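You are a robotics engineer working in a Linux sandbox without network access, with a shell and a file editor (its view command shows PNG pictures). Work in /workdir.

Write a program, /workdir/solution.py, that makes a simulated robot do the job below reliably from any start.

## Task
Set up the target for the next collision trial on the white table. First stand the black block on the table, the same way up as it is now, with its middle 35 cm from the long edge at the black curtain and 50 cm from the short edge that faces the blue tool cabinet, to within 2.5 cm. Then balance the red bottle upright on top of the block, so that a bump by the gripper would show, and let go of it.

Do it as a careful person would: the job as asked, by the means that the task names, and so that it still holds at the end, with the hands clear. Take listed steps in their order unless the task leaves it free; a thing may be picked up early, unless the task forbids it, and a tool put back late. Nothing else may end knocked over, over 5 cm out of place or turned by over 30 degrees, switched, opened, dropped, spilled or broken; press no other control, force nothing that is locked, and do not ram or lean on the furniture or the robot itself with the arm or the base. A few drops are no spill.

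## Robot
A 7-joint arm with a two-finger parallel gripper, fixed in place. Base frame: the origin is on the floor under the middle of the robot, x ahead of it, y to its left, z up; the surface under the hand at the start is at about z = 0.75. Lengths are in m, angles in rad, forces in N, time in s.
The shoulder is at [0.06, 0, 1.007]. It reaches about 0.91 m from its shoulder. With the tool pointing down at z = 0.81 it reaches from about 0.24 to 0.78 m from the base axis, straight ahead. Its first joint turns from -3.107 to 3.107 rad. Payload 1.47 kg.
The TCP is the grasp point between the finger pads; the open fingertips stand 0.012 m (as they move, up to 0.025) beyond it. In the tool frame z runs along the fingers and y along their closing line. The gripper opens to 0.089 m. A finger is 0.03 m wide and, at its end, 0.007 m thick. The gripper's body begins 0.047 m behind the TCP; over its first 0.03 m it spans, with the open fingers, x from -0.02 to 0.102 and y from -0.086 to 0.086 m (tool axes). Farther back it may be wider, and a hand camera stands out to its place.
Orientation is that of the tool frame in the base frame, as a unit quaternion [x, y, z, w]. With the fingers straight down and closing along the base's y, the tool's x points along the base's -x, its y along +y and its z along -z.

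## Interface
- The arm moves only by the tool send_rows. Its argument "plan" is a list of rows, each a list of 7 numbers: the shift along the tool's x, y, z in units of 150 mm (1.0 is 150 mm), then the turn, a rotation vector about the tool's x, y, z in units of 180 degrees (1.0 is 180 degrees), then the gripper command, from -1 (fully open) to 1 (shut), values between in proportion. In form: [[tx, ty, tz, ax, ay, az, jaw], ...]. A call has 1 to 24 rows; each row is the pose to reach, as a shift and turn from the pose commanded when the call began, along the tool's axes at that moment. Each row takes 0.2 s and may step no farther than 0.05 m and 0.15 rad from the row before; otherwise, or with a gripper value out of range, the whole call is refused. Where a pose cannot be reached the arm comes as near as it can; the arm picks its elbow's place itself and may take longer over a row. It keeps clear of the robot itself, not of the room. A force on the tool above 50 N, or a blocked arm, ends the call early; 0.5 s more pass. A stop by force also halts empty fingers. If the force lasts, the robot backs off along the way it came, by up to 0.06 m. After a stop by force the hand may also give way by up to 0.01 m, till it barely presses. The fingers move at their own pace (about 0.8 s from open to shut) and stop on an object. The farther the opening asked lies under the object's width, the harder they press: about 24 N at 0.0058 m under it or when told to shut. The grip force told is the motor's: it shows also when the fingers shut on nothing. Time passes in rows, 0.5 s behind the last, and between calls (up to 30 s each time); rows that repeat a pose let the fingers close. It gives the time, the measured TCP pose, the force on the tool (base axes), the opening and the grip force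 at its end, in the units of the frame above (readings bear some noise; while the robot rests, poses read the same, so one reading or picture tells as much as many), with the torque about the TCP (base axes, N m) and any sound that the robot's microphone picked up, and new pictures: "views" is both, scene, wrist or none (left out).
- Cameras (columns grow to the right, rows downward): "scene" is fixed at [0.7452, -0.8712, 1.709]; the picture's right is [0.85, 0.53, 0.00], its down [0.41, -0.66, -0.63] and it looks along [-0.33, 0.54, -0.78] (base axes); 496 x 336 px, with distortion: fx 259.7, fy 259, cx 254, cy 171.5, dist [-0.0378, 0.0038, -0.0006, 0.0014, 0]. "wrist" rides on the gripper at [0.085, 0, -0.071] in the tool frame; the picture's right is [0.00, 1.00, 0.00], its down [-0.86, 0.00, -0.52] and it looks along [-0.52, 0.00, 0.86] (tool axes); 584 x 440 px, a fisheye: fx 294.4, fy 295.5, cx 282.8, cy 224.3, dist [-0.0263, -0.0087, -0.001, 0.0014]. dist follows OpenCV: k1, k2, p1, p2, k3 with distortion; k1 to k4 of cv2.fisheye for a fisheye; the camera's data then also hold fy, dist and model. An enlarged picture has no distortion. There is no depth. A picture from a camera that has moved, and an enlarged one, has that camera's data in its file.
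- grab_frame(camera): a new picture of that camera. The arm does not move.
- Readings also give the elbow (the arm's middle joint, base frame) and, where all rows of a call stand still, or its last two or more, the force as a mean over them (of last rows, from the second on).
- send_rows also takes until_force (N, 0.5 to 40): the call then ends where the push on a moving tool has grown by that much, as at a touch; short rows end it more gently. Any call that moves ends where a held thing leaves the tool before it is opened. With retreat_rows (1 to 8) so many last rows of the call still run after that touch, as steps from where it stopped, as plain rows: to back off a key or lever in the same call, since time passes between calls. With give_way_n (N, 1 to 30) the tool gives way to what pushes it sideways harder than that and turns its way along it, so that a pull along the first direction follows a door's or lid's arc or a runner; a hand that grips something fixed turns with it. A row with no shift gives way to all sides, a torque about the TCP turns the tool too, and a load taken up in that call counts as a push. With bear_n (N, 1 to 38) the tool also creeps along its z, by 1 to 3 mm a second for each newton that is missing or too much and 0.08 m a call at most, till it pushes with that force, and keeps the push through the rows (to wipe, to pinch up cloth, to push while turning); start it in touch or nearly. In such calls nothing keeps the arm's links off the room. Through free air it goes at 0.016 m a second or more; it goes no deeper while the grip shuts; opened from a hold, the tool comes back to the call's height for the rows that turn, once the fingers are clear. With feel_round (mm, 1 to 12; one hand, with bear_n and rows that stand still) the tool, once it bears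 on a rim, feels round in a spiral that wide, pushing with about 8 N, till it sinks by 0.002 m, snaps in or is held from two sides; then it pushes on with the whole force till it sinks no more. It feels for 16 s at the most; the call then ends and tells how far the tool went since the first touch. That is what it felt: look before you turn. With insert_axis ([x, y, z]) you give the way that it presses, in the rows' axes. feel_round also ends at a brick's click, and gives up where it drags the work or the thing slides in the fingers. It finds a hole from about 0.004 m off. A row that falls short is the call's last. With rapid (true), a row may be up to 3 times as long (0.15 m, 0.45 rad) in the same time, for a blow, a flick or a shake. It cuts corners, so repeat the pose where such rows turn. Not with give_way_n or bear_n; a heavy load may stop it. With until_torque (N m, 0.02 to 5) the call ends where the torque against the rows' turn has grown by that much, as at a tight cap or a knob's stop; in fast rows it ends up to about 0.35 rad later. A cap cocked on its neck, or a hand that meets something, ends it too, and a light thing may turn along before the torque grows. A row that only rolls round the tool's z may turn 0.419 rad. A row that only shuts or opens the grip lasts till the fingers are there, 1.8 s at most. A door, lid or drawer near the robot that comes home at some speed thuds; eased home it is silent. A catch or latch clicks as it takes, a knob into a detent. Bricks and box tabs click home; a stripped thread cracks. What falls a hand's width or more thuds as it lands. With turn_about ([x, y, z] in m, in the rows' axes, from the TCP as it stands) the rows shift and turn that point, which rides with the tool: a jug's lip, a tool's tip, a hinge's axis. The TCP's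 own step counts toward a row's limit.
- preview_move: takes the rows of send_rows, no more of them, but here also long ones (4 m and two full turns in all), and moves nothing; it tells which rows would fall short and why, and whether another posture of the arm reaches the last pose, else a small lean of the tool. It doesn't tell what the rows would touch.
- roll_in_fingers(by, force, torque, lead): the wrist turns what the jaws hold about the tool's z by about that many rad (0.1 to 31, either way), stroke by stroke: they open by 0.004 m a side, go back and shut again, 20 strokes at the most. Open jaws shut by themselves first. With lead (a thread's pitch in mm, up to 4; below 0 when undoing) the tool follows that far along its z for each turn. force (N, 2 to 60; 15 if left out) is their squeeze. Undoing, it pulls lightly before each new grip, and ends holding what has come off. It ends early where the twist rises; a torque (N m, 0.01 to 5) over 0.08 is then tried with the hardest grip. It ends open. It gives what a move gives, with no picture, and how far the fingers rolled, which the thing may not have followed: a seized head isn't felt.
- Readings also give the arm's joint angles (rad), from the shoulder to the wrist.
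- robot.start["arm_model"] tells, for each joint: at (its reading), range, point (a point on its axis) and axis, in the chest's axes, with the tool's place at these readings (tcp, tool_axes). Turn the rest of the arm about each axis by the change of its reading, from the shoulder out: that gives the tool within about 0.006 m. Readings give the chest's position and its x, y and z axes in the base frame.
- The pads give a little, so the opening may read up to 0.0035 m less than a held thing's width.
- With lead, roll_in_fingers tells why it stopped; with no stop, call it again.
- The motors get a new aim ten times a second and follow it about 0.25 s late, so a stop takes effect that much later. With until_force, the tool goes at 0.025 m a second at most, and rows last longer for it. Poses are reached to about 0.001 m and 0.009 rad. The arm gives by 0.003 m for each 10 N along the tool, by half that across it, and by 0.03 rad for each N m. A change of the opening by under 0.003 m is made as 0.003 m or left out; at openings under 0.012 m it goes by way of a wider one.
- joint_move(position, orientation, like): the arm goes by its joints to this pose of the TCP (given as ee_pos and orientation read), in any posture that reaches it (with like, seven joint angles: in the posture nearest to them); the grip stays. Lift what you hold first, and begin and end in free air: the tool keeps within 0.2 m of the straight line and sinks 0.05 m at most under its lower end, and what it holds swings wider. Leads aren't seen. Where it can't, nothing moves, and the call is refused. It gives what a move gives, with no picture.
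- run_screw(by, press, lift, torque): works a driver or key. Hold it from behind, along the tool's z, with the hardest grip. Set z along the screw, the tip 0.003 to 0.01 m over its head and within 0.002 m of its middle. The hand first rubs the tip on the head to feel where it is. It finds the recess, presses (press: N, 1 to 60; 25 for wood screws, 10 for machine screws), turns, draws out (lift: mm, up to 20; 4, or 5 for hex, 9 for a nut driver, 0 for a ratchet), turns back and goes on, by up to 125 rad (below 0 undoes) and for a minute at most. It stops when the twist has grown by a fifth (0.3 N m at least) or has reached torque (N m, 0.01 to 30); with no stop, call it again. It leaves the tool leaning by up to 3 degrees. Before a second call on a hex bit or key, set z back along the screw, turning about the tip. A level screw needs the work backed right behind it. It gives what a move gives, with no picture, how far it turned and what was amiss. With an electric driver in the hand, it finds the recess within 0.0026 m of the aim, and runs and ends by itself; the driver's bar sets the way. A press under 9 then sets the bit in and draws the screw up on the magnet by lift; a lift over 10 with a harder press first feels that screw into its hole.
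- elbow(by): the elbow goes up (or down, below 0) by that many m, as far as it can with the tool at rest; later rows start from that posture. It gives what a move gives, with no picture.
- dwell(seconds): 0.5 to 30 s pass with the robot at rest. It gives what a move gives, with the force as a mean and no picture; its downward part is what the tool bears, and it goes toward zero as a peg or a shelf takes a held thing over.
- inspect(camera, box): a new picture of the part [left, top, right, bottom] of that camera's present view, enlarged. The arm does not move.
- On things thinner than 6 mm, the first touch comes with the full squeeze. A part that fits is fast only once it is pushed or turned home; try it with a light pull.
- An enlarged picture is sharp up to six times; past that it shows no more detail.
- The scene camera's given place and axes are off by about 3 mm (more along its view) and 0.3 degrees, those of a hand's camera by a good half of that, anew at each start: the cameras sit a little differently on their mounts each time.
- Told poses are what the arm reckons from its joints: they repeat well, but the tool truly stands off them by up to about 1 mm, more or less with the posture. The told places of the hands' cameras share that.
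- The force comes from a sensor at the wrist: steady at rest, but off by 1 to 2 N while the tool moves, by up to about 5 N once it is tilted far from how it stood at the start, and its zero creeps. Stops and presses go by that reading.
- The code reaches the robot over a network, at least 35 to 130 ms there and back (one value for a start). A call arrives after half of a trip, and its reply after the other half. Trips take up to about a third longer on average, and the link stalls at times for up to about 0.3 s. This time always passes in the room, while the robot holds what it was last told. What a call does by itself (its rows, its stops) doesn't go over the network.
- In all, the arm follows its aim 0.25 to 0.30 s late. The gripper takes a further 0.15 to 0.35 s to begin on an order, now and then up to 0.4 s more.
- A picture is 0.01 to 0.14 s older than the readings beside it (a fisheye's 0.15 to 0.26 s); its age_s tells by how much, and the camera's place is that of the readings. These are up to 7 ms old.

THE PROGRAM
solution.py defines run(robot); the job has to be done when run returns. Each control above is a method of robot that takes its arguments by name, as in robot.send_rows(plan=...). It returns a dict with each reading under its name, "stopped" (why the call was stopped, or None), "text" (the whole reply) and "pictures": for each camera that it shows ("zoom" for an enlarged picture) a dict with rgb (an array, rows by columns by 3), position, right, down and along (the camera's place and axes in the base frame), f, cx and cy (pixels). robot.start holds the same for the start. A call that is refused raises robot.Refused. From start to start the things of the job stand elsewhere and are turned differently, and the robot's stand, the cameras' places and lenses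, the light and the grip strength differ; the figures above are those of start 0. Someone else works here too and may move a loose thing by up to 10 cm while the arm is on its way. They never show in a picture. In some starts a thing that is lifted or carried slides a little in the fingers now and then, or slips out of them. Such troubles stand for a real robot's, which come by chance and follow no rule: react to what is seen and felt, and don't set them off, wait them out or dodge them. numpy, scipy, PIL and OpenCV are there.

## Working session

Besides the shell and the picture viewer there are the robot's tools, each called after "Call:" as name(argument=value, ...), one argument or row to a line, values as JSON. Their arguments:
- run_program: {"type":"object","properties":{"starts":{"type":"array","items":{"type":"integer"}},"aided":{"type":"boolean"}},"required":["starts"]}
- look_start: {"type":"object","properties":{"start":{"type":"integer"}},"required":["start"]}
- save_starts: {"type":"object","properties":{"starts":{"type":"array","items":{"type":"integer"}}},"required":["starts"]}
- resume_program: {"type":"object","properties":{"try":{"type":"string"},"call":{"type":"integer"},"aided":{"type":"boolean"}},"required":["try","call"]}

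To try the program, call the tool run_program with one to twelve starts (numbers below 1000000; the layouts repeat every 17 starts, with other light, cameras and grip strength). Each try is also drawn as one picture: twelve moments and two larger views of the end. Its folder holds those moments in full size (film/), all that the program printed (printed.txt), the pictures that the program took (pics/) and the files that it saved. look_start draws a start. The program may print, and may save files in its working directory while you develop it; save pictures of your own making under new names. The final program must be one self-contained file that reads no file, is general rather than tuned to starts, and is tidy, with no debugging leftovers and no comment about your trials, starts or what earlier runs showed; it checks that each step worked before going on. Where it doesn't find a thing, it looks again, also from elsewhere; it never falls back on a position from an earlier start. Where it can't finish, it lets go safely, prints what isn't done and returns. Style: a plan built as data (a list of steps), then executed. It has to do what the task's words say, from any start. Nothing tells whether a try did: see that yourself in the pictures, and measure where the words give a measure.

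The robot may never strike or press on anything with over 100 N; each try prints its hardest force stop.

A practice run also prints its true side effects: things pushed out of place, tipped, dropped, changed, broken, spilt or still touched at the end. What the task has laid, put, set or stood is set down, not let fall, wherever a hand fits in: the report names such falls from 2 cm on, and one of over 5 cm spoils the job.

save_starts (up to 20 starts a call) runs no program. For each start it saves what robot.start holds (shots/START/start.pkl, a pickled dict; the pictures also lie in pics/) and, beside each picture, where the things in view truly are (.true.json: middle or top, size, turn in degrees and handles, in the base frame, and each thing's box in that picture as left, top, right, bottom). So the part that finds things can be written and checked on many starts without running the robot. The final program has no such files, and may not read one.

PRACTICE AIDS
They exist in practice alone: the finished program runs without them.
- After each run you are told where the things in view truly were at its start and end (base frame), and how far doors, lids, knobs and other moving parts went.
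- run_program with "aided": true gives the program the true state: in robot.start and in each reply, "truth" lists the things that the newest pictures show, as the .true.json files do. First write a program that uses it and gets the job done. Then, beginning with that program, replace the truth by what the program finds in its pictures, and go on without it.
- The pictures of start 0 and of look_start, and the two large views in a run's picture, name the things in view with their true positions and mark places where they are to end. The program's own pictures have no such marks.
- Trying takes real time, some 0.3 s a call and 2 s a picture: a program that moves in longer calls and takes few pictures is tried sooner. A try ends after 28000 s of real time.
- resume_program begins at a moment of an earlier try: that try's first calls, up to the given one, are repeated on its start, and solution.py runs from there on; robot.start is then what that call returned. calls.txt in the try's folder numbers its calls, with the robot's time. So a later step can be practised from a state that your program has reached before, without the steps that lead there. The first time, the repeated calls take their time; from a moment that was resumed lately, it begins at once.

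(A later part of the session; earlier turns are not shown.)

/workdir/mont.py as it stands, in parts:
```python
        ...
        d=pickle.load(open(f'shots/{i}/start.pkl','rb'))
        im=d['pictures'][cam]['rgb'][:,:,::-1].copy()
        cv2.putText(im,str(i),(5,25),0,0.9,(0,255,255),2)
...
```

Call:
run_program(
  starts=[7,8,12,14,2],
  aided=true,
)

```text
start 7: the program ran to its end; ended at 31 s after 22 calls; force stops 0; side effects: none; picture: runs/005_start7/film.png
truly, at the start (base frame, m): block middle [0.506, -0.368, 0.788], turned 92.0 degrees; white table top [0.485, 0.0, 0.75], turned 90.0 degrees; drink bottle middle [0.536, 0.382, 0.867], turned -93.0 degrees; cardboard obstacle middle [0.364, 0.074, 0.85], turned 91.0 degrees; cardboard flap middle [0.362, 0.197, 0.814], turned to -0.0 degrees (shut 0.0, open 150.0)
truly, at the end (base frame, m): block middle [0.506, -0.368, 0.788], turned 92.0 degrees; white table top [0.485, 0.0, 0.75], turned 90.0 degrees; drink bottle middle [0.536, 0.382, 0.867], turned -93.0 degrees; drink bottle cap middle [0.536, 0.382, 0.978], turned -93.0 degrees; cardboard flap middle [0.362, 0.197, 0.814], turned to -0.0 degrees (shut 0.0, open 150.0); cardboard obstacle middle [0.364, 0.074, 0.85], turned 91.0 degrees
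truly, parts that move: cardboard flap turns from 0 (shut) to 150 (open) degrees: -0 at the start, -0 to -0 on the way, -0 at the end
MOVE [0.48 0.   1.18 0.   0.   0.  ] [0.4795, -0.0011, 1.18] [-0.911, -0.192, 0.773, 1.564, 0.143, 1.716, -0.12] [0.0771, 0.037, 1.3019] None 
MOVE [0.367 0.286 1.18  0.    0.    0.   ] [0.368, 0.2866, 1.1797] [-0.82, -0.496, 1.112, 1.534, 0.45, 1.819, 0.358] [0.013, 0.1189, 1.2761] None 
MOVE [ 0.367  0.286  1.18  -0.785  0.     0.   ] [0.3668, 0.2857, 1.1795] [-0.96, -0.658, 1.07, 1.531, 0.606, 1.897, 1.018] [0.0059, 0.157, 1.2539] None 
MOVE [ 0.367 -0.286  1.18   0.     0.     0.   ] [0.3708, -0.2847, 1.1798] [-0.853, -0.119, 0.103, 1.553, 0.007, 1.71, -0.754] [0.0759, -0.0101, 1.304] None 
MOVE [ 0.506 -0.368  1.     0.035  0.     0.   ] [0.5056, -0.369, 1.0007] [-0.784, 0.358, 0.112, 1.482, -0.037, 1.302, -0.702] [0.172, -0.1031, 1.263] None 
MOVE [ 0.506 -0.368  0.88   0.035  0.     0.   ] [0.5058, -0.3685, 0.8804] [-0.812, 0.449, 0.143, 1.702, -0.073, 0.998, -0.675] [0.1851, -0.121, 1.248] None 
MOVE [ 0.506 -0.368  1.     0.035  0.     0.   ] [0.5064, -0.3671, 0.9974] [-0.801, 0.361, 0.14, 1.487, -0.051, 1.3, -0.689] [0.1711, -0.104, 1.263] None 
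MOVE [0.55 0.1  1.08 0.   0.   0.  ] [0.548, 0.1009, 1.0788] [-0.269, 0.08, 0.501, 1.637, -0.044, 1.436, 0.236] [0.133, 0.006, 1.2949] None 
MOVE [0.536 0.382 1.08  0.    0.    0.   ] [0.5351, 0.3808, 1.0807] [0.304, 0.604, 0.667, 0.979, -0.36, 1.656, 0.843] [0.242, 0.0908, 1.2249] None 
MOVE [0.536 0.382 1.03  0.    0.    0.   ] [0.5353, 0.3833, 1.0291] [0.255, 0.578, 0.663, 1.178, -0.347, 1.497, 0.859] [0.2398, 0.0801, 1.2298] None

start 8: the program ran to its end; ended at 28 s after 23 calls; force stops 0; side effects: none; picture: runs/005_start8/film.png
truly, at the start (base frame, m): block middle [-0.018, -0.774, 0.788], turned 47.0 degrees; white table top [0.308, -0.449, 0.75], turned 45.0 degrees; drink bottle middle [0.504, -0.261, 0.867], turned 72.0 degrees; cardboard obstacle middle [0.199, -0.339, 0.85], turned 46.0 degrees
truly, at the end (base frame, m): block middle [-0.018, -0.774, 0.788], turned 47.0 degrees; white table top [0.308, -0.449, 0.75], turned 45.0 degrees; drink bottle middle [0.504, -0.261, 0.867], turned 72.0 degrees; drink bottle cap middle [0.504, -0.261, 0.978], turned 72.0 degrees; cardboard flap middle [0.284, -0.251, 0.814], turned to -0.0 degrees (shut 0.0, open 150.0); cardboard obstacle middle [0.199, -0.339, 0.85], turned 46.0 degrees
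truly, parts that move: cardboard flap turns from 0 (shut) to 150 (open) degrees: -0 at the start, -0 to -0 on the way, -0 at the end; left table drawer slides from 0 (shut) to 330 (open) mm: 0 at the start, 0 to 0 on the way, 0 at the end
MOVE [ 0.357 -0.297  1.18  -0.785  0.     0.   ] [0.3571, -0.2967, 1.1804] [-1.183, -0.133, 0.353, 1.559, 0.049, 1.712, -0.04] [0.0809, -0.002, 1.304] None 
MOVE [ 0.48  -0.015  1.18  -0.785  0.     0.   ] [0.4793, -0.0144, 1.1795] [-1.033, -0.211, 0.85, 1.562, 0.152, 1.717, 0.609] [0.08, 0.044, 1.301] None 
MOVE [ 0.48  -0.015  1.18  -1.571  0.     0.   ] [0.4792, -0.0152, 1.1801] [-1.18, -0.264, 0.935, 1.569, 0.216, 1.721, 1.351] [0.081, 0.0589, 1.298] None 
MOVE [ 0.075 -0.42   1.18  -0.785  0.     0.   ] [0.0774, -0.4212, 1.1791] [-1.204, -0.124, -0.291, 1.555, -0.035, 1.71, -0.717] [0.0511, -0.0181, 1.3038] None 
MOVE [-0.107 -0.691  0.974 -0.75   0.65   0.   ] [-0.1066, -0.6913, 0.9767] [-1.782, 0.716, -0.321, 1.171, 0.897, 1.204, -1.566] [-0.0042, -0.2211, 1.1961] None 
MOVE [-0.062 -0.733  0.895 -0.75   0.65   0.   ] [-0.0639, -0.7328, 0.8922] [-1.735, 0.892, -0.267, 1.103, 0.941, 1.066, -1.567] [0.004, -0.254, 1.152] None 
MOVE [-0.018 -0.774  0.815 -0.75   0.65   0.   ] [-0.0182, -0.7741, 0.8149] [-1.698, 1.14, -0.225, 0.881, 0.951, 0.976, -1.506] [0.0121, -0.2841, 1.0829] None 
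MOVE [-0.107 -0.691  0.974 -0.75   0.65   0.   ] [-0.1059, -0.6908, 0.9734] [-1.798, 0.707, -0.291, 1.19, 0.885, 1.183, -1.566] [-0.0059, -0.2189, 1.197] None 
MOVE [ 0.425 -0.424  1.08  -0.785  0.     0.   ] [0.4258, -0.4236, 1.0783] [-0.777, 0.302, -0.103, 1.337, 0.031, 1.504, -0.094] [0.1541, -0.1, 1.271] None 
MOVE [ 0.504 -0.261  1.08  -0.785  0.     0.   ] [0.5028, -0.2612, 1.0803] [-0.545, 0.127, 0.014, 1.564, -0.002, 1.452, 0.255] [0.1369, -0.0462, 1.291] None 
MOVE [ 0.504 -0.261  1.03  -0.785  0.     0.   ] [0.5045, -0.2612, 1.0308] [-0.541, 0.126, 0.009, 1.707, 0.002, 1.311, 0.253] [0.136, -0.0451, 1.291] None

start 12: the program ran to its end; ended at 26 s after 22 calls; force stops 0; side effects: none; picture: runs/005_start12/film.png
truly, at the start (base frame, m): block middle [0.251, -0.449, 0.788], turned 92.0 degrees; white table top [0.485, -0.05, 0.75], turned 90.0 degrees; drink bottle middle [0.317, 0.277, 0.867], turned 176.0 degrees; cardboard obstacle middle [0.331, -0.17, 0.85], turned 92.0 degrees; cardboard flap middle [0.329, -0.047, 0.814], turned to -0.0 degrees (shut 0.0, open 150.0)
truly, at the end (base frame, m): block middle [0.251, -0.449, 0.788], turned 92.0 degrees; white table top [0.485, -0.05, 0.75], turned 90.0 degrees; drink bottle middle [0.317, 0.277, 0.867], turned 176.0 degrees; drink bottle cap middle [0.317, 0.277, 0.978], turned 176.0 degrees; depth camera middle [0.055, 0.402, 0.783], turned to 5.0 degrees (shut 5.0, open -20.0); cardboard flap middle [0.329, -0.047, 0.814], turned to -0.0 degrees (shut 0.0, open 150.0)
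truly, parts that move: cardboard flap turns from 0 (shut) to 150 (open) degrees: -0 at the start, -0 to -0 on the way, -0 at the end; depth camera turns from 5 (shut) to -20 (open) degrees: 5 at the start, 5 to 5 on the way, 5 at the end
MOVE [0.48 0.   1.18 0.   0.   0.  ] [0.4789, 0.0007, 1.1801] [-0.278, -0.138, 0.243, 1.571, 0.04, 1.702, -0.03] [0.073, 0.009, 1.3038] None 
MOVE [0.367 0.286 1.18  0.    0.    0.   ] [0.3667, 0.286, 1.1805] [-0.08, -0.173, 0.721, 1.555, 0.113, 1.721, 0.653] [0.0509, 0.035, 1.302] None 
MOVE [ 0.367  0.286  1.18  -0.785  0.     0.   ] [0.3674, 0.2861, 1.1797] [-0.157, -0.197, 0.775, 1.569, 0.138, 1.709, 1.407] [0.045, 0.0391, 1.3019] None 
MOVE [ 0.367 -0.286  1.18   0.     0.     0.   ] [0.3668, -0.2869, 1.1788] [-0.297, -0.131, -0.407, 1.557, -0.051, 1.714, -0.705] [0.0629, -0.0232, 1.304] None 
MOVE [ 0.251 -0.449  1.     0.035  0.     0.   ] [0.2513, -0.4497, 0.9997] [-0.494, 0.054, -0.689, 1.897, 0.035, 1.201, -1.225] [0.094, -0.0559, 1.2971] None 
MOVE [ 0.251 -0.449  0.88   0.035  0.     0.   ] [0.2517, -0.4495, 0.8812] [-0.531, 0.204, -0.665, 2.103, 0.171, 0.88, -1.332] [0.13, -0.0779, 1.2861] None 
MOVE [ 0.251 -0.449  1.     0.035  0.     0.   ] [0.2517, -0.4481, 0.999] [-0.497, 0.047, -0.682, 1.906, 0.031, 1.196, -1.229] [0.0919, -0.0549, 1.2979] None 
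MOVE [0.55 0.05 1.08 0.   0.   0.  ] [0.5523, 0.0482, 1.0816] [0.016, 0.059, 0.082, 1.642, 0.0, 1.443, 0.099] [0.1297, 0.005, 1.2961] None 
MOVE [0.317 0.277 1.08  0.    0.    0.   ] [0.3159, 0.277, 1.0795] [0.281, -0.387, 0.442, 2.059, 0.157, 1.436, 0.67] [-0.01, 0.0031, 1.296] None 
MOVE [0.317 0.277 1.03  0.    0.    0.   ] [0.3173, 0.2777, 1.0297] [0.286, -0.377, 0.456, 2.192, 0.169, 1.3, 0.665] [-0.0081, 0.004, 1.297] None

start 14: the program ran to its end; ended at 25 s after 21 calls; force stops 0; side effects: none; picture: runs/005_start14/film.png
truly, at the start (base frame, m): block middle [-0.003, -0.563, 0.788], turned 47.0 degrees; white table top [0.343, -0.414, 0.75], turned 45.0 degrees; drink bottle middle [0.34, -0.094, 0.867], turned 1.0 degrees; cardboard obstacle middle [0.17, -0.368, 0.85], turned 46.0 degrees; cardboard flap middle [0.255, -0.28, 0.814], turned to -0.0 degrees (shut 0.0, open 150.0)
truly, at the end (base frame, m): block middle [-0.003, -0.563, 0.788], turned 47.0 degrees; white table top [0.343, -0.414, 0.75], turned 45.0 degrees; drink bottle middle [0.34, -0.094, 0.867], turned 1.0 degrees; drink bottle cap middle [0.34, -0.094, 0.978], turned 1.0 degrees; cardboard flap middle [0.255, -0.28, 0.814], turned to -0.0 degrees (shut 0.0, open 150.0); cardboard obstacle middle [0.17, -0.368, 0.85], turned 46.0 degrees; depth camera middle [0.358, 0.21, 0.783], turned to 5.0 degrees (shut 5.0, open -20.0)
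truly, parts that move: cardboard flap turns from 0 (shut) to 150 (open) degrees: -0 at the start, -0 to -0 on the way, -0 at the end; depth camera turns from 5 (shut) to -20 (open) degrees: 5 at the start, 5 to 5 on the way, 5 at the end
MOVE [ 0.357 -0.297  1.18  -0.785  0.     0.   ] [0.3569, -0.2965, 1.1797] [-0.946, -0.133, 0.145, 1.569, 0.017, 1.702, -0.017] [0.0739, -0.006, 1.3039] None 
MOVE [ 0.48  -0.015  1.18  -0.785  0.     0.   ] [0.4808, -0.0151, 1.18] [-0.735, -0.155, 0.614, 1.559, 0.087, 1.709, 0.674] [0.0779, 0.0242, 1.303] None 
MOVE [ 0.48  -0.015  1.18  -1.571  0.     0.   ] [0.4792, -0.0149, 1.18] [-0.784, -0.171, 0.646, 1.567, 0.108, 1.707, 1.443] [0.0759, 0.0281, 1.303] None 
MOVE [ 0.075 -0.42   1.18  -0.785  0.     0.   ] [0.0756, -0.4209, 1.1805] [-0.974, -0.143, -0.496, 1.559, -0.068, 1.707, -0.689] [0.0422, -0.0169, 1.3041] None 
MOVE [-0.003 -0.563  1.    -0.75   0.     0.   ] [-0.004, -0.563, 0.9999] [-1.178, 0.368, -0.621, 1.543, 0.218, 1.3, -1.07] [0.0869, -0.1459, 1.2651] None 
MOVE [-0.003 -0.563  0.88  -0.75   0.     0.   ] [-0.0023, -0.5628, 0.8802] [-1.189, 0.473, -0.576, 1.751, 0.293, 1.009, -1.126] [0.098, -0.1711, 1.2479] None 
MOVE [-0.003 -0.563  1.    -0.75   0.     0.   ] [-0.0034, -0.5626, 1.0] [-1.18, 0.361, -0.614, 1.552, 0.213, 1.292, -1.075] [0.0871, -0.144, 1.266] None 
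MOVE [ 0.46  -0.389  1.08  -0.785  0.     0.   ] [0.4597, -0.3901, 1.0804] [-0.543, 0.305, -0.29, 1.339, 0.082, 1.508, -0.037] [0.1689, -0.0832, 1.271] None 
MOVE [ 0.34  -0.094  1.08  -0.785  0.     0.   ] [0.3393, -0.0936, 1.082] [-0.387, -0.627, 0.04, 2.267, 0.03, 1.497, 0.429] [-0.0591, 0.0509, 1.2752] None 
MOVE [ 0.34  -0.094  1.03  -0.785  0.     0.   ] [0.3395, -0.0942, 1.0299] [-0.382, -0.632, 0.042, 2.417, 0.028, 1.363, 0.424] [-0.0612, 0.0509, 1.274] None

start 2: the program ran to its end; ended at 28 s after 21 calls; force stops 0; side effects: none; picture: runs/005_start2/film.png
truly, at the start (base frame, m): block middle [0.082, -0.41, 0.788], turned 47.0 degrees; white table top [0.414, -0.414, 0.75], turned 45.0 degrees; drink bottle middle [0.518, 0.011, 0.867], turned 96.0 degrees; cardboard obstacle middle [0.305, -0.206, 0.85], turned 46.0 degrees; cardboard flap middle [0.39, -0.118, 0.814], turned to -0.0 degrees (shut 0.0, open 150.0); drink bottle cap middle [0.518, 0.011, 0.978], turned 96.0 degrees
truly, at the end (base frame, m): block middle [0.082, -0.41, 0.788], turned 47.0 degrees; white table top [0.414, -0.414, 0.75], turned 45.0 degrees; drink bottle middle [0.518, 0.011, 0.867], turned 96.0 degrees; drink bottle cap middle [0.518, 0.011, 0.978], turned 96.0 degrees; cardboard flap middle [0.39, -0.118, 0.814], turned to -0.0 degrees (shut 0.0, open 150.0); depth camera middle [0.429, 0.21, 0.783], turned to 5.0 degrees (shut 5.0, open -20.0); cardboard obstacle middle [0.305, -0.206, 0.85], turned 46.0 degrees
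truly, parts that move: cardboard flap turns from 0 (shut) to 150 (open) degrees: -0 at the start, -0 to -0 on the way, -0 at the end; depth camera turns from 5 (shut) to -20 (open) degrees: 5 at the start, 5 to 5 on the way, 5 at the end
MOVE [ 0.357 -0.297  1.18  -0.785  0.     0.   ] [0.3577, -0.2968, 1.1799] [-0.103, -0.157, -0.597, 1.562, -0.089, 1.709, 0.08] [0.054, -0.0291, 1.3031] None 
MOVE [ 0.48  -0.015  1.18  -0.785  0.     0.   ] [0.4792, -0.0153, 1.1799] [0.117, -0.131, -0.136, 1.567, -0.019, 1.703, 0.768] [0.074, -0.006, 1.304] None 
MOVE [ 0.48  -0.015  1.18  -1.571  0.     0.   ] [0.4794, -0.014, 1.1805] [0.068, -0.127, -0.089, 1.562, -0.012, 1.707, 1.546] [0.0751, -0.004, 1.304] None 
MOVE [ 0.075 -0.42   1.18  -0.785  0.     0.   ] [0.0758, -0.4215, 1.1791] [0.209, -0.66, -1.094, 1.508, -0.609, 1.915, -0.232] [-0.087, -0.079, 1.253] None 
MOVE [ 0.082 -0.41   1.    -0.75   0.     0.   ] [0.0823, -0.4098, 1.0003] [0.038, -0.895, -1.136, 2.117, -0.798, 1.524, -0.093] [-0.1531, -0.056, 1.207] None 
MOVE [ 0.082 -0.41   0.88  -0.75   0.     0.   ] [0.0819, -0.4099, 0.8797] [0.087, -0.946, -1.4, 2.307, -0.988, 1.279, -0.033] [-0.1671, -0.0719, 1.186] None 
MOVE [ 0.082 -0.41   1.    -0.75   0.     0.   ] [0.0815, -0.4105, 1.0005] [0.042, -0.897, -1.141, 2.11, -0.792, 1.527, -0.106] [-0.153, -0.0571, 1.207] None 
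MOVE [ 0.531 -0.389  1.08  -0.785  0.     0.   ] [0.5297, -0.3916, 1.0823] [1.913, -0.77, -2.0, 0.925, -0.705, 1.766, 0.398] [0.179, -0.1908, 1.202] None 
MOVE [ 0.518  0.011  1.08  -0.785  0.     0.   ] [0.5171, 0.0123, 1.0811] [1.414, -0.26, -1.227, 1.785, -0.246, 1.452, 1.009] [0.1002, -0.066, 1.2949] None 
MOVE [ 0.518  0.011  1.03  -0.785  0.     0.   ] [0.5179, 0.0104, 1.0294] [1.41, -0.284, -1.25, 1.936, -0.278, 1.304, 1.028] [0.0989, -0.0728, 1.293] None
```

```bash
cd /workdir; python3 - <<'E'
import pickle,numpy as np,cv2
ims=[]
for s,n in [(7,'zbot'),(8,'zbot'),(7,'zobs'),(8,'zobs'),(12,'s0'),(12,'s1'),(12,'s3'),(12,'b0'),(8,'b0'),(8,'b2'),(2,'b0'),(2,'c0')]:
    o=pickle.load(open(f'runs/005_start{s}/{n}.pkl','rb')); p=list(o['pictures'].values())[0]
    im=p['rgb'][:,:,::-1]; k=min(440/im.shape[1],332/im.shape[0]); im=cv2.resize(im,None,fx=k,fy=k,interpolation=cv2.INTER_AREA); c=np.zeros((333,441,3),np.uint8); c[:im.shape[0],:im.shape[1]]=im
    cv2.putText(c,f'{s}{n}',(5,25),0,0.7,(0,255,255),2); ims.append(c)
cv2.imwrite('m.png',np.vstack([np.hstack(ims[r*4:r*4+4]) for r in range(3)]))
E
```

```text
(no output)
```

View /workdir/m.png

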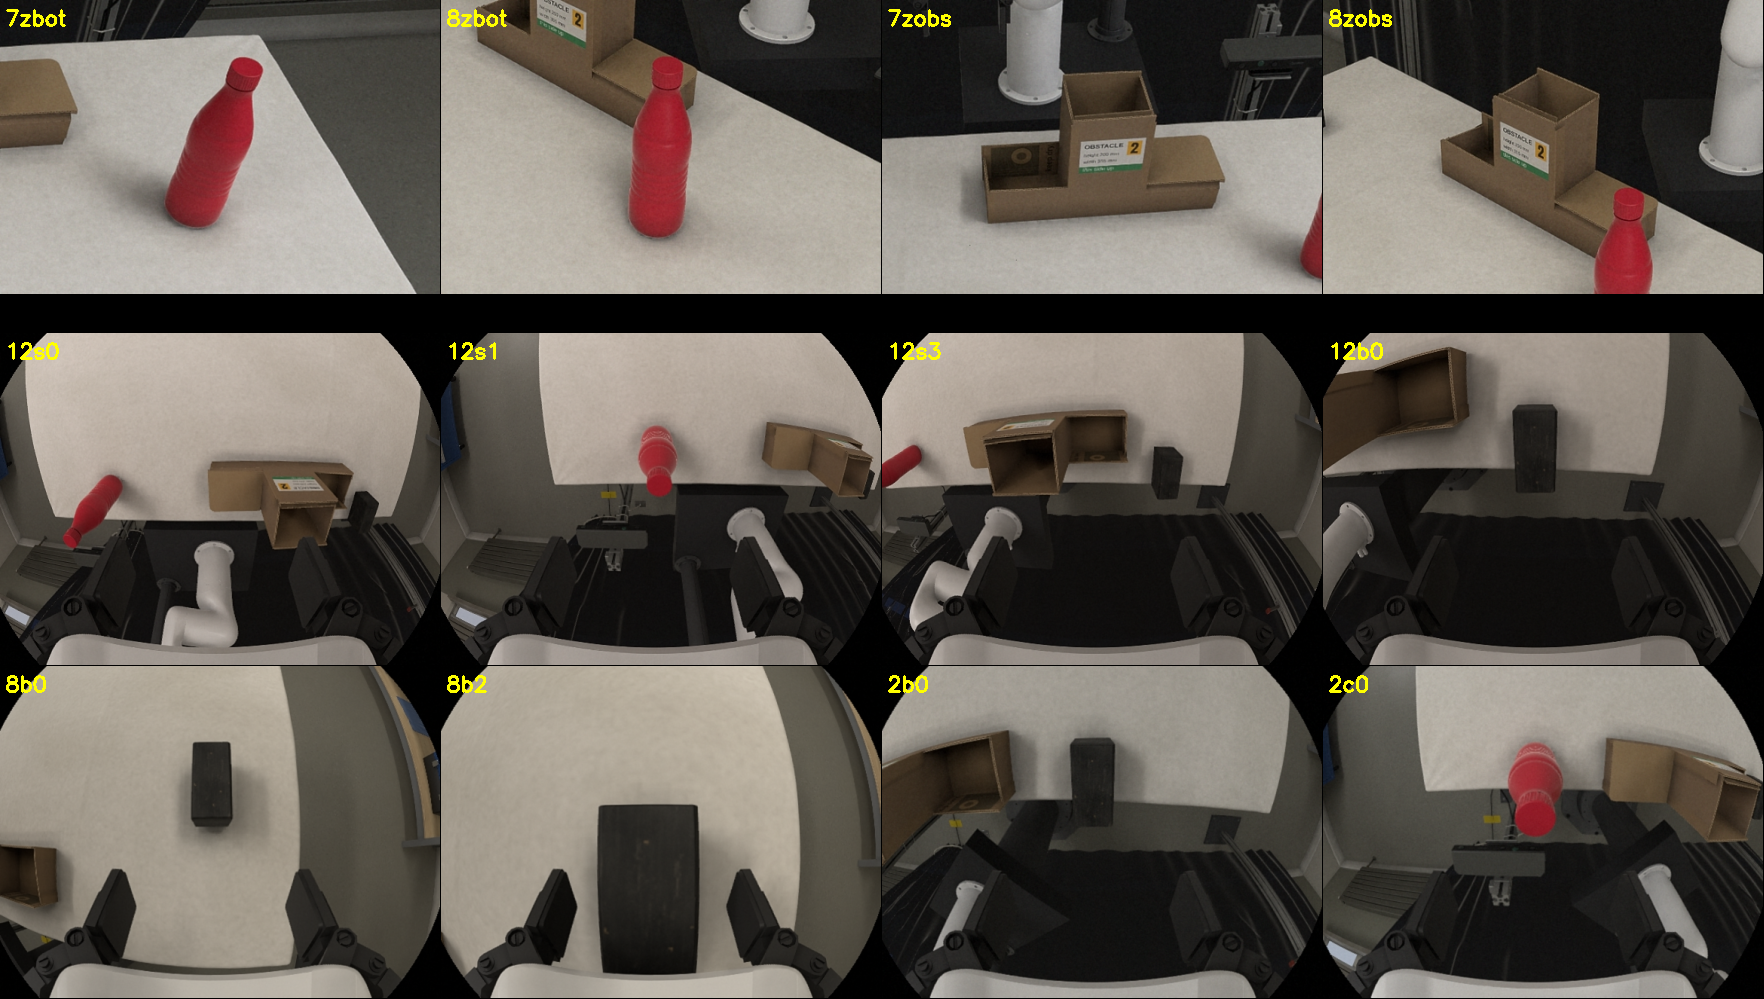

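```bash
mkdir -p /workdir/src && cd /workdir && cat > src/a_head.py <<'E'
"""Stand the black block at its mark on the white table and balance the red bottle on it.

The table, the block, the bottle and the cardboard obstacle are found by fitting their outlines
to the pictures. The job is a list of steps; each step looks, acts and checks its own result.
"""
import itertools
from dataclasses import dataclass, replace
from functools import cached_property

import cv2
import numpy as np
from scipy.spatial.transform import Rotation

# The task.
FROM_CURTAIN_EDGE = 0.35
FROM_CABINET_EDGE = 0.50
TOLERANCE = 0.025

# The things. The bottle's outline is given as (height, radius) pairs.
TABLE_Z = 0.75
BLOCK_SIZE = np.array([0.104, 0.051, 0.076])
BOTTLE_OUTLINE = np.array([(0.0, 0.027), (0.012, 0.034), (0.04, 0.034), (0.08, 0.031), (0.135, 0.034),
                           (0.16, 0.031), (0.21, 0.015), (0.218, 0.0172), (0.238, 0.0172)])
BOTTLE_HEIGHT = BOTTLE_OUTLINE[-1, 0]
BOTTLE_RADIUS = BOTTLE_OUTLINE[:, 1].max()
CAP_WIDTH = 2 * BOTTLE_OUTLINE[-1, 1]

# The robot.
SHOULDER = np.array([0.06, 0.0, 1.007])
FULL_OPENING = 0.089
UP = np.array([0.0, 0.0, 1.0])


class Trouble(Exception):
    """A step did not work out; the message says what was seen or felt."""


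# ---------------------------------------------------------------------------- geometry

def unit(vector):
    return vector / np.linalg.norm(vector, axis=-1, keepdims=True)


def wrap(angle, period=2 * np.pi):
    return (angle + period / 2) % period - period / 2


def level(heading):
    """The horizontal unit vector with this heading."""
    return np.array([np.cos(heading), np.sin(heading), 0.0])


def heading_of(vector):
    return float(np.arctan2(vector[1], vector[0]))


def turn(axis, angle):
    return Rotation.from_rotvec(np.asarray(axis, float) * angle).as_matrix()


def at_height(point, z):
    return np.array([point[0], point[1], z])


def flat_distance(a, b):
    return float(np.linalg.norm((a - b)[:2]))


@dataclass(frozen=True)
class Frame:
    """A rigid placement: an origin and a matrix whose columns are the axes."""
    origin: np.ndarray
    axes: np.ndarray

    def place(self, points):
        return points @ self.axes.T + self.origin

    def local(self, points):
        return (points - self.origin) @ self.axes

    def inverse(self):
        return Frame(-self.origin @ self.axes, self.axes.T)

    def __matmul__(self, other):
        return Frame(self.place(other.origin), self.axes @ other.axes)

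    def shifted(self, shift):
        return Frame(self.origin + shift, self.axes)

    @property
    def tilt(self):
        return float(np.arccos(np.clip(self.axes[2, 2], -1, 1)))


def box_corners(low, high):
    return np.array(list(itertools.product(*zip(low, high))), float)


def box_distance(points, low, high):
    beyond = np.maximum(np.asarray(low) - points, points - np.asarray(high))
    return np.linalg.norm(np.maximum(beyond, 0), axis=-1) + np.minimum(beyond.max(axis=-1), 0)


class Boxes:
    """A shape made of boxes, each given by its lowest and its highest corner."""

    def __init__(self, *boxes):
        self.boxes = boxes
        self.parts = [box_corners(*box) for box in boxes]

    def distance(self, points):
        return np.min([box_distance(points, *box) for box in self.boxes], axis=0)


class Turned:
    """A shape that is round about its z axis."""

    def __init__(self, outline):
        self.outline = outline
        angles = np.linspace(0, 2 * np.pi, 20, endpoint=False)
        rings = [np.c_[r * np.cos(angles), r * np.sin(angles), np.full(20, z)] for z, r in outline]
        self.parts = [np.vstack(pair) for pair in zip(rings, rings[1:])]

    def distance(self, points):
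        heights, radii = self.outline.T
        z = points[..., 2]
        radial = np.hypot(points[..., 0], points[..., 1]) - np.interp(z, heights, radii)
        axial = np.maximum(heights[0] - z, z - heights[-1])
        outside = np.hypot(np.maximum(radial, 0), np.maximum(axial, 0))
        return outside + np.minimum(np.maximum(radial, axial), 0)


SHAPES = {
    "block": Boxes((-BLOCK_SIZE / 2, BLOCK_SIZE / 2)),
    "bottle": Turned(BOTTLE_OUTLINE),
    "obstacle": Boxes(((-0.178, -0.05, 0.0), (0.178, 0.05, 0.065)),
                      ((-0.055, -0.05, 0.0), (0.055, 0.05, 0.2))),
}


def hand_boxes(opening):
    """The fingers, their knuckles and the gripper's body in the tool frame."""
    half = opening / 2
    tip = 0.012 + 0.013 * np.sqrt(max(0.0, 1 - opening / FULL_OPENING))
    finger = [((-0.015, half, tip - 0.02), (0.015, half + 0.009, tip)),
              ((-0.015, half, tip - 0.04), (0.015, half + 0.015, tip - 0.02)),
              ((-0.018, half, tip - 0.053), (0.018, half + 0.028, tip - 0.04)),
              ((-0.02, half - 0.01, -0.077), (0.02, half + 0.042, tip - 0.053))]
    mirrored = [((low[0], -high[1], low[2]), (high[0], -low[1], high[2])) for low, high in finger]
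    return finger + mirrored + [((-0.025, -0.05, -0.077), (0.025, 0.05, -0.047))]

E
cat > src/b_see.py <<'E'

# ---------------------------------------------------------------------------- pictures

class View:
    """One picture with its camera; for the wrist camera also the tool's frame and opening."""

    def __init__(self, picture, tool=None, opening=None):
        self.rgb = np.asarray(picture["rgb"], np.float32)
        self.origin = np.asarray(picture["position"], float)
        self.axes = np.array([picture["right"], picture["down"], picture["along"]], float).T
        self.focal = np.array([picture["f"], picture.get("fy", picture["f"])], float)
        self.centre = np.array([picture["cx"], picture["cy"]], float)
        self.fisheye = picture.get("model") == "fisheye"
        self.dist = np.asarray(picture.get("dist", np.zeros(5)), float)
        self.tool, self.opening = tool, opening

    def _distort(self, xy):
        x, y = xy[..., 0], xy[..., 1]
        s = x * x + y * y
        if self.fisheye:
            return xy * (1 + s * np.polyval(self.dist[::-1], s))[..., None]
        k1, k2, p1, p2, k3 = self.dist
        slant = np.stack([2 * p1 * x * y + p2 * (s + 2 * x * x), p1 * (s + 2 * y * y) + 2 * p2 * x * y], -1)
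        return xy * (1 + s * (k1 + s * (k2 + s * k3)))[..., None] + slant

    def project(self, points):
        """Pixels of points in the base frame; points far outside the field come out at -1000."""
        local = (points - self.origin) @ self.axes
        radial = np.maximum(np.hypot(local[..., 0], local[..., 1]), 1e-9)
        angle = np.arctan2(radial, local[..., 2])
        capped = np.minimum(angle, 1.2)
        xy = local[..., :2] * ((capped if self.fisheye else np.tan(capped)) / radial)[..., None]
        return np.where((angle < 1.2)[..., None], self._distort(xy) * self.focal + self.centre, -1000.0)

    def rays(self, pixels):
        target = (np.asarray(pixels, float) - self.centre) / self.focal
        xy = target.copy()
        for _ in range(5):
            xy += target - self._distort(xy)
        radial = np.maximum(np.linalg.norm(xy, axis=-1, keepdims=True), 1e-9)
        angle = radial if self.fisheye else np.arctan(radial)
        return np.concatenate([xy / radial * np.sin(angle), np.cos(angle)], -1) @ self.axes.T

    def on_plane(self, rays, z):
        """Where rays meet the level plane at height z; rays that miss it end far away."""
        return self.origin + rays * ((self.origin[2] - z) / np.maximum(-rays[..., 2:], 1e-3))

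    @cached_property
    def all_rays(self):
        rows, columns = self.rgb.shape[:2]
        return self.rays(np.dstack(np.meshgrid(np.arange(columns), np.arange(rows))))

    @cached_property
    def usable(self):
        """Pixels that lie inside the lens circle and are not covered by the hand."""
        lit = cv2.blur(self.rgb.max(axis=2), (3, 3)) > 8
        if self.tool is None:
            return np.ones_like(lit)
        rim = self.all_rays @ self.axes[:, 2] < np.cos(0.9)
        covered = (rim & ~lit).astype(np.uint8)
        for box in hand_boxes(self.opening):
            corners = self.tool.place(box_corners(*box))
            blend = np.linspace(0, 1, 4)[:, None, None, None]
            pixels = self.project(corners[:, None] * blend + corners * (1 - blend)).reshape(-1, 2)
            pixels = pixels[pixels[:, 0] > -999]
            if len(pixels) > 2:
                cv2.fillConvexPoly(covered, cv2.convexHull(pixels.astype(np.int32)), 1)
        covered[(self.all_rays @ self.tool.axes)[..., 0] < -0.86] = 1
        return cv2.dilate(covered, np.ones((9, 9), np.uint8)) == 0

    @cached_property
    def colour(self):
        """The picture scaled so that the lit table is (1, 1, 1)."""
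        smooth = cv2.GaussianBlur(self.rgb, (0, 0), 0.6)
        darkest = smooth.min(axis=2)
        top = np.percentile(darkest[self.usable], 95)
        return smooth / np.median(smooth[self.usable & (darkest > 0.8 * top)], axis=0)

    @cached_property
    def brightness(self):
        return self.colour.mean(axis=2)

    @cached_property
    def redness(self):
        red, green, blue = np.moveaxis(self.colour, 2, 0)
        return (red - green - 1.5 * np.maximum(green - blue, 0)) / (red + green + 0.1)

    @cached_property
    def brownness(self):
        red, green, blue = np.moveaxis(cv2.GaussianBlur(self.colour, (0, 0), 0.8), 2, 0)
        return np.minimum(red - blue, 2.5 * (green - blue)) / (red + blue + 0.08)

    @cached_property
    def blueness(self):
        red, green, blue = np.moveaxis(cv2.GaussianBlur(self.colour, (0, 0), 0.8), 2, 0)
        return (blue - red) / (red + blue + 0.1)

E
cat > dev.py <<'E'
import pickle,glob,json,numpy as np,cv2,types,sys,os
from scipy.spatial.transform import Rotation
src=''.join(open(f).read() for f in sorted(glob.glob('/workdir/src/*.py')))
S=types.ModuleType('S'); sys.modules['S']=S; exec(compile(src,'all','exec'),S.__dict__)
def tool(st): return S.Frame(np.array(st['ee_pos']),Rotation.from_quat(st['orientation']).as_matrix())
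def load(path):
    o=pickle.load(open(path,'rb')); k,p=list(o['pictures'].items())[0]
    v=S.View(p,tool(o['state']),o['state']['width']) if k=='wrist' else S.View(p)
    v.truth=o['all']; v.name=path; return v
def start(i):
    d=pickle.load(open(f'/workdir/shots/{i}/start.pkl','rb')); T={}
    for c in ['scene','wrist']:
        for t in json.load(open(f'/workdir/shots/{i}/pics/000_{c}.true.json'))['things']: T[t['name']]=t
    vs=[S.View(d['pictures']['scene']),S.View(d['pictures']['wrist'],tool(d),d['width'])]
    for v,c in zip(vs,'sw'): v.truth=T; v.name=f'{i}{c}'
    return vs
IDS=sorted(int(p.split('/')[-1]) for p in glob.glob('/workdir/shots/*'))
def corner(T):
    tb=T['white table']; a=np.radians(tb['yaw']-90); return np.array(tb['top'])+S.turn(S.UP,a)@[-0.285,0.6,0],a
def mont(ims,n=4,w=440,h=332,name='/workdir/m.png'):
    out=[]
    for im in ims:
        if im.ndim==2: im=np.dstack([im]*3)
        im=np.clip(im,0,255).astype(np.uint8)[:,:,::-1]; k=min(w/im.shape[1],h/im.shape[0]); im=cv2.resize(im,None,fx=k,fy=k,interpolation=cv2.INTER_AREA if k<1 else cv2.INTER_LINEAR)
        c=np.zeros((h+2,w+2,3),np.uint8); c[:im.shape[0],:im.shape[1]]=im; out.append(c)
    while len(out)%n: out.append(out[0]*0)
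    cv2.imwrite(name,np.vstack([np.hstack(out[i:i+n]) for i in range(0,len(out),n)]))
E
python3 - <<'E'
from dev import *
ims=[]
for v in [load('runs/005_start12/s3.pkl'),load('runs/005_start2/b0.pkl'),start(13)[0]]:
    a=v.rgb.copy(); a[~v.usable]=a[~v.usable]*0.8+[0,50,0]
    ims+=[a,np.dstack([v.redness*400,v.brownness*600,v.blueness*600]),cv2.applyColorMap(np.clip(v.brightness*255,0,255).astype(np.uint8),cv2.COLORMAP_TURBO)[:,:,::-1]]
mont(ims,3,500,376)
E
```

```text
(no output)
```

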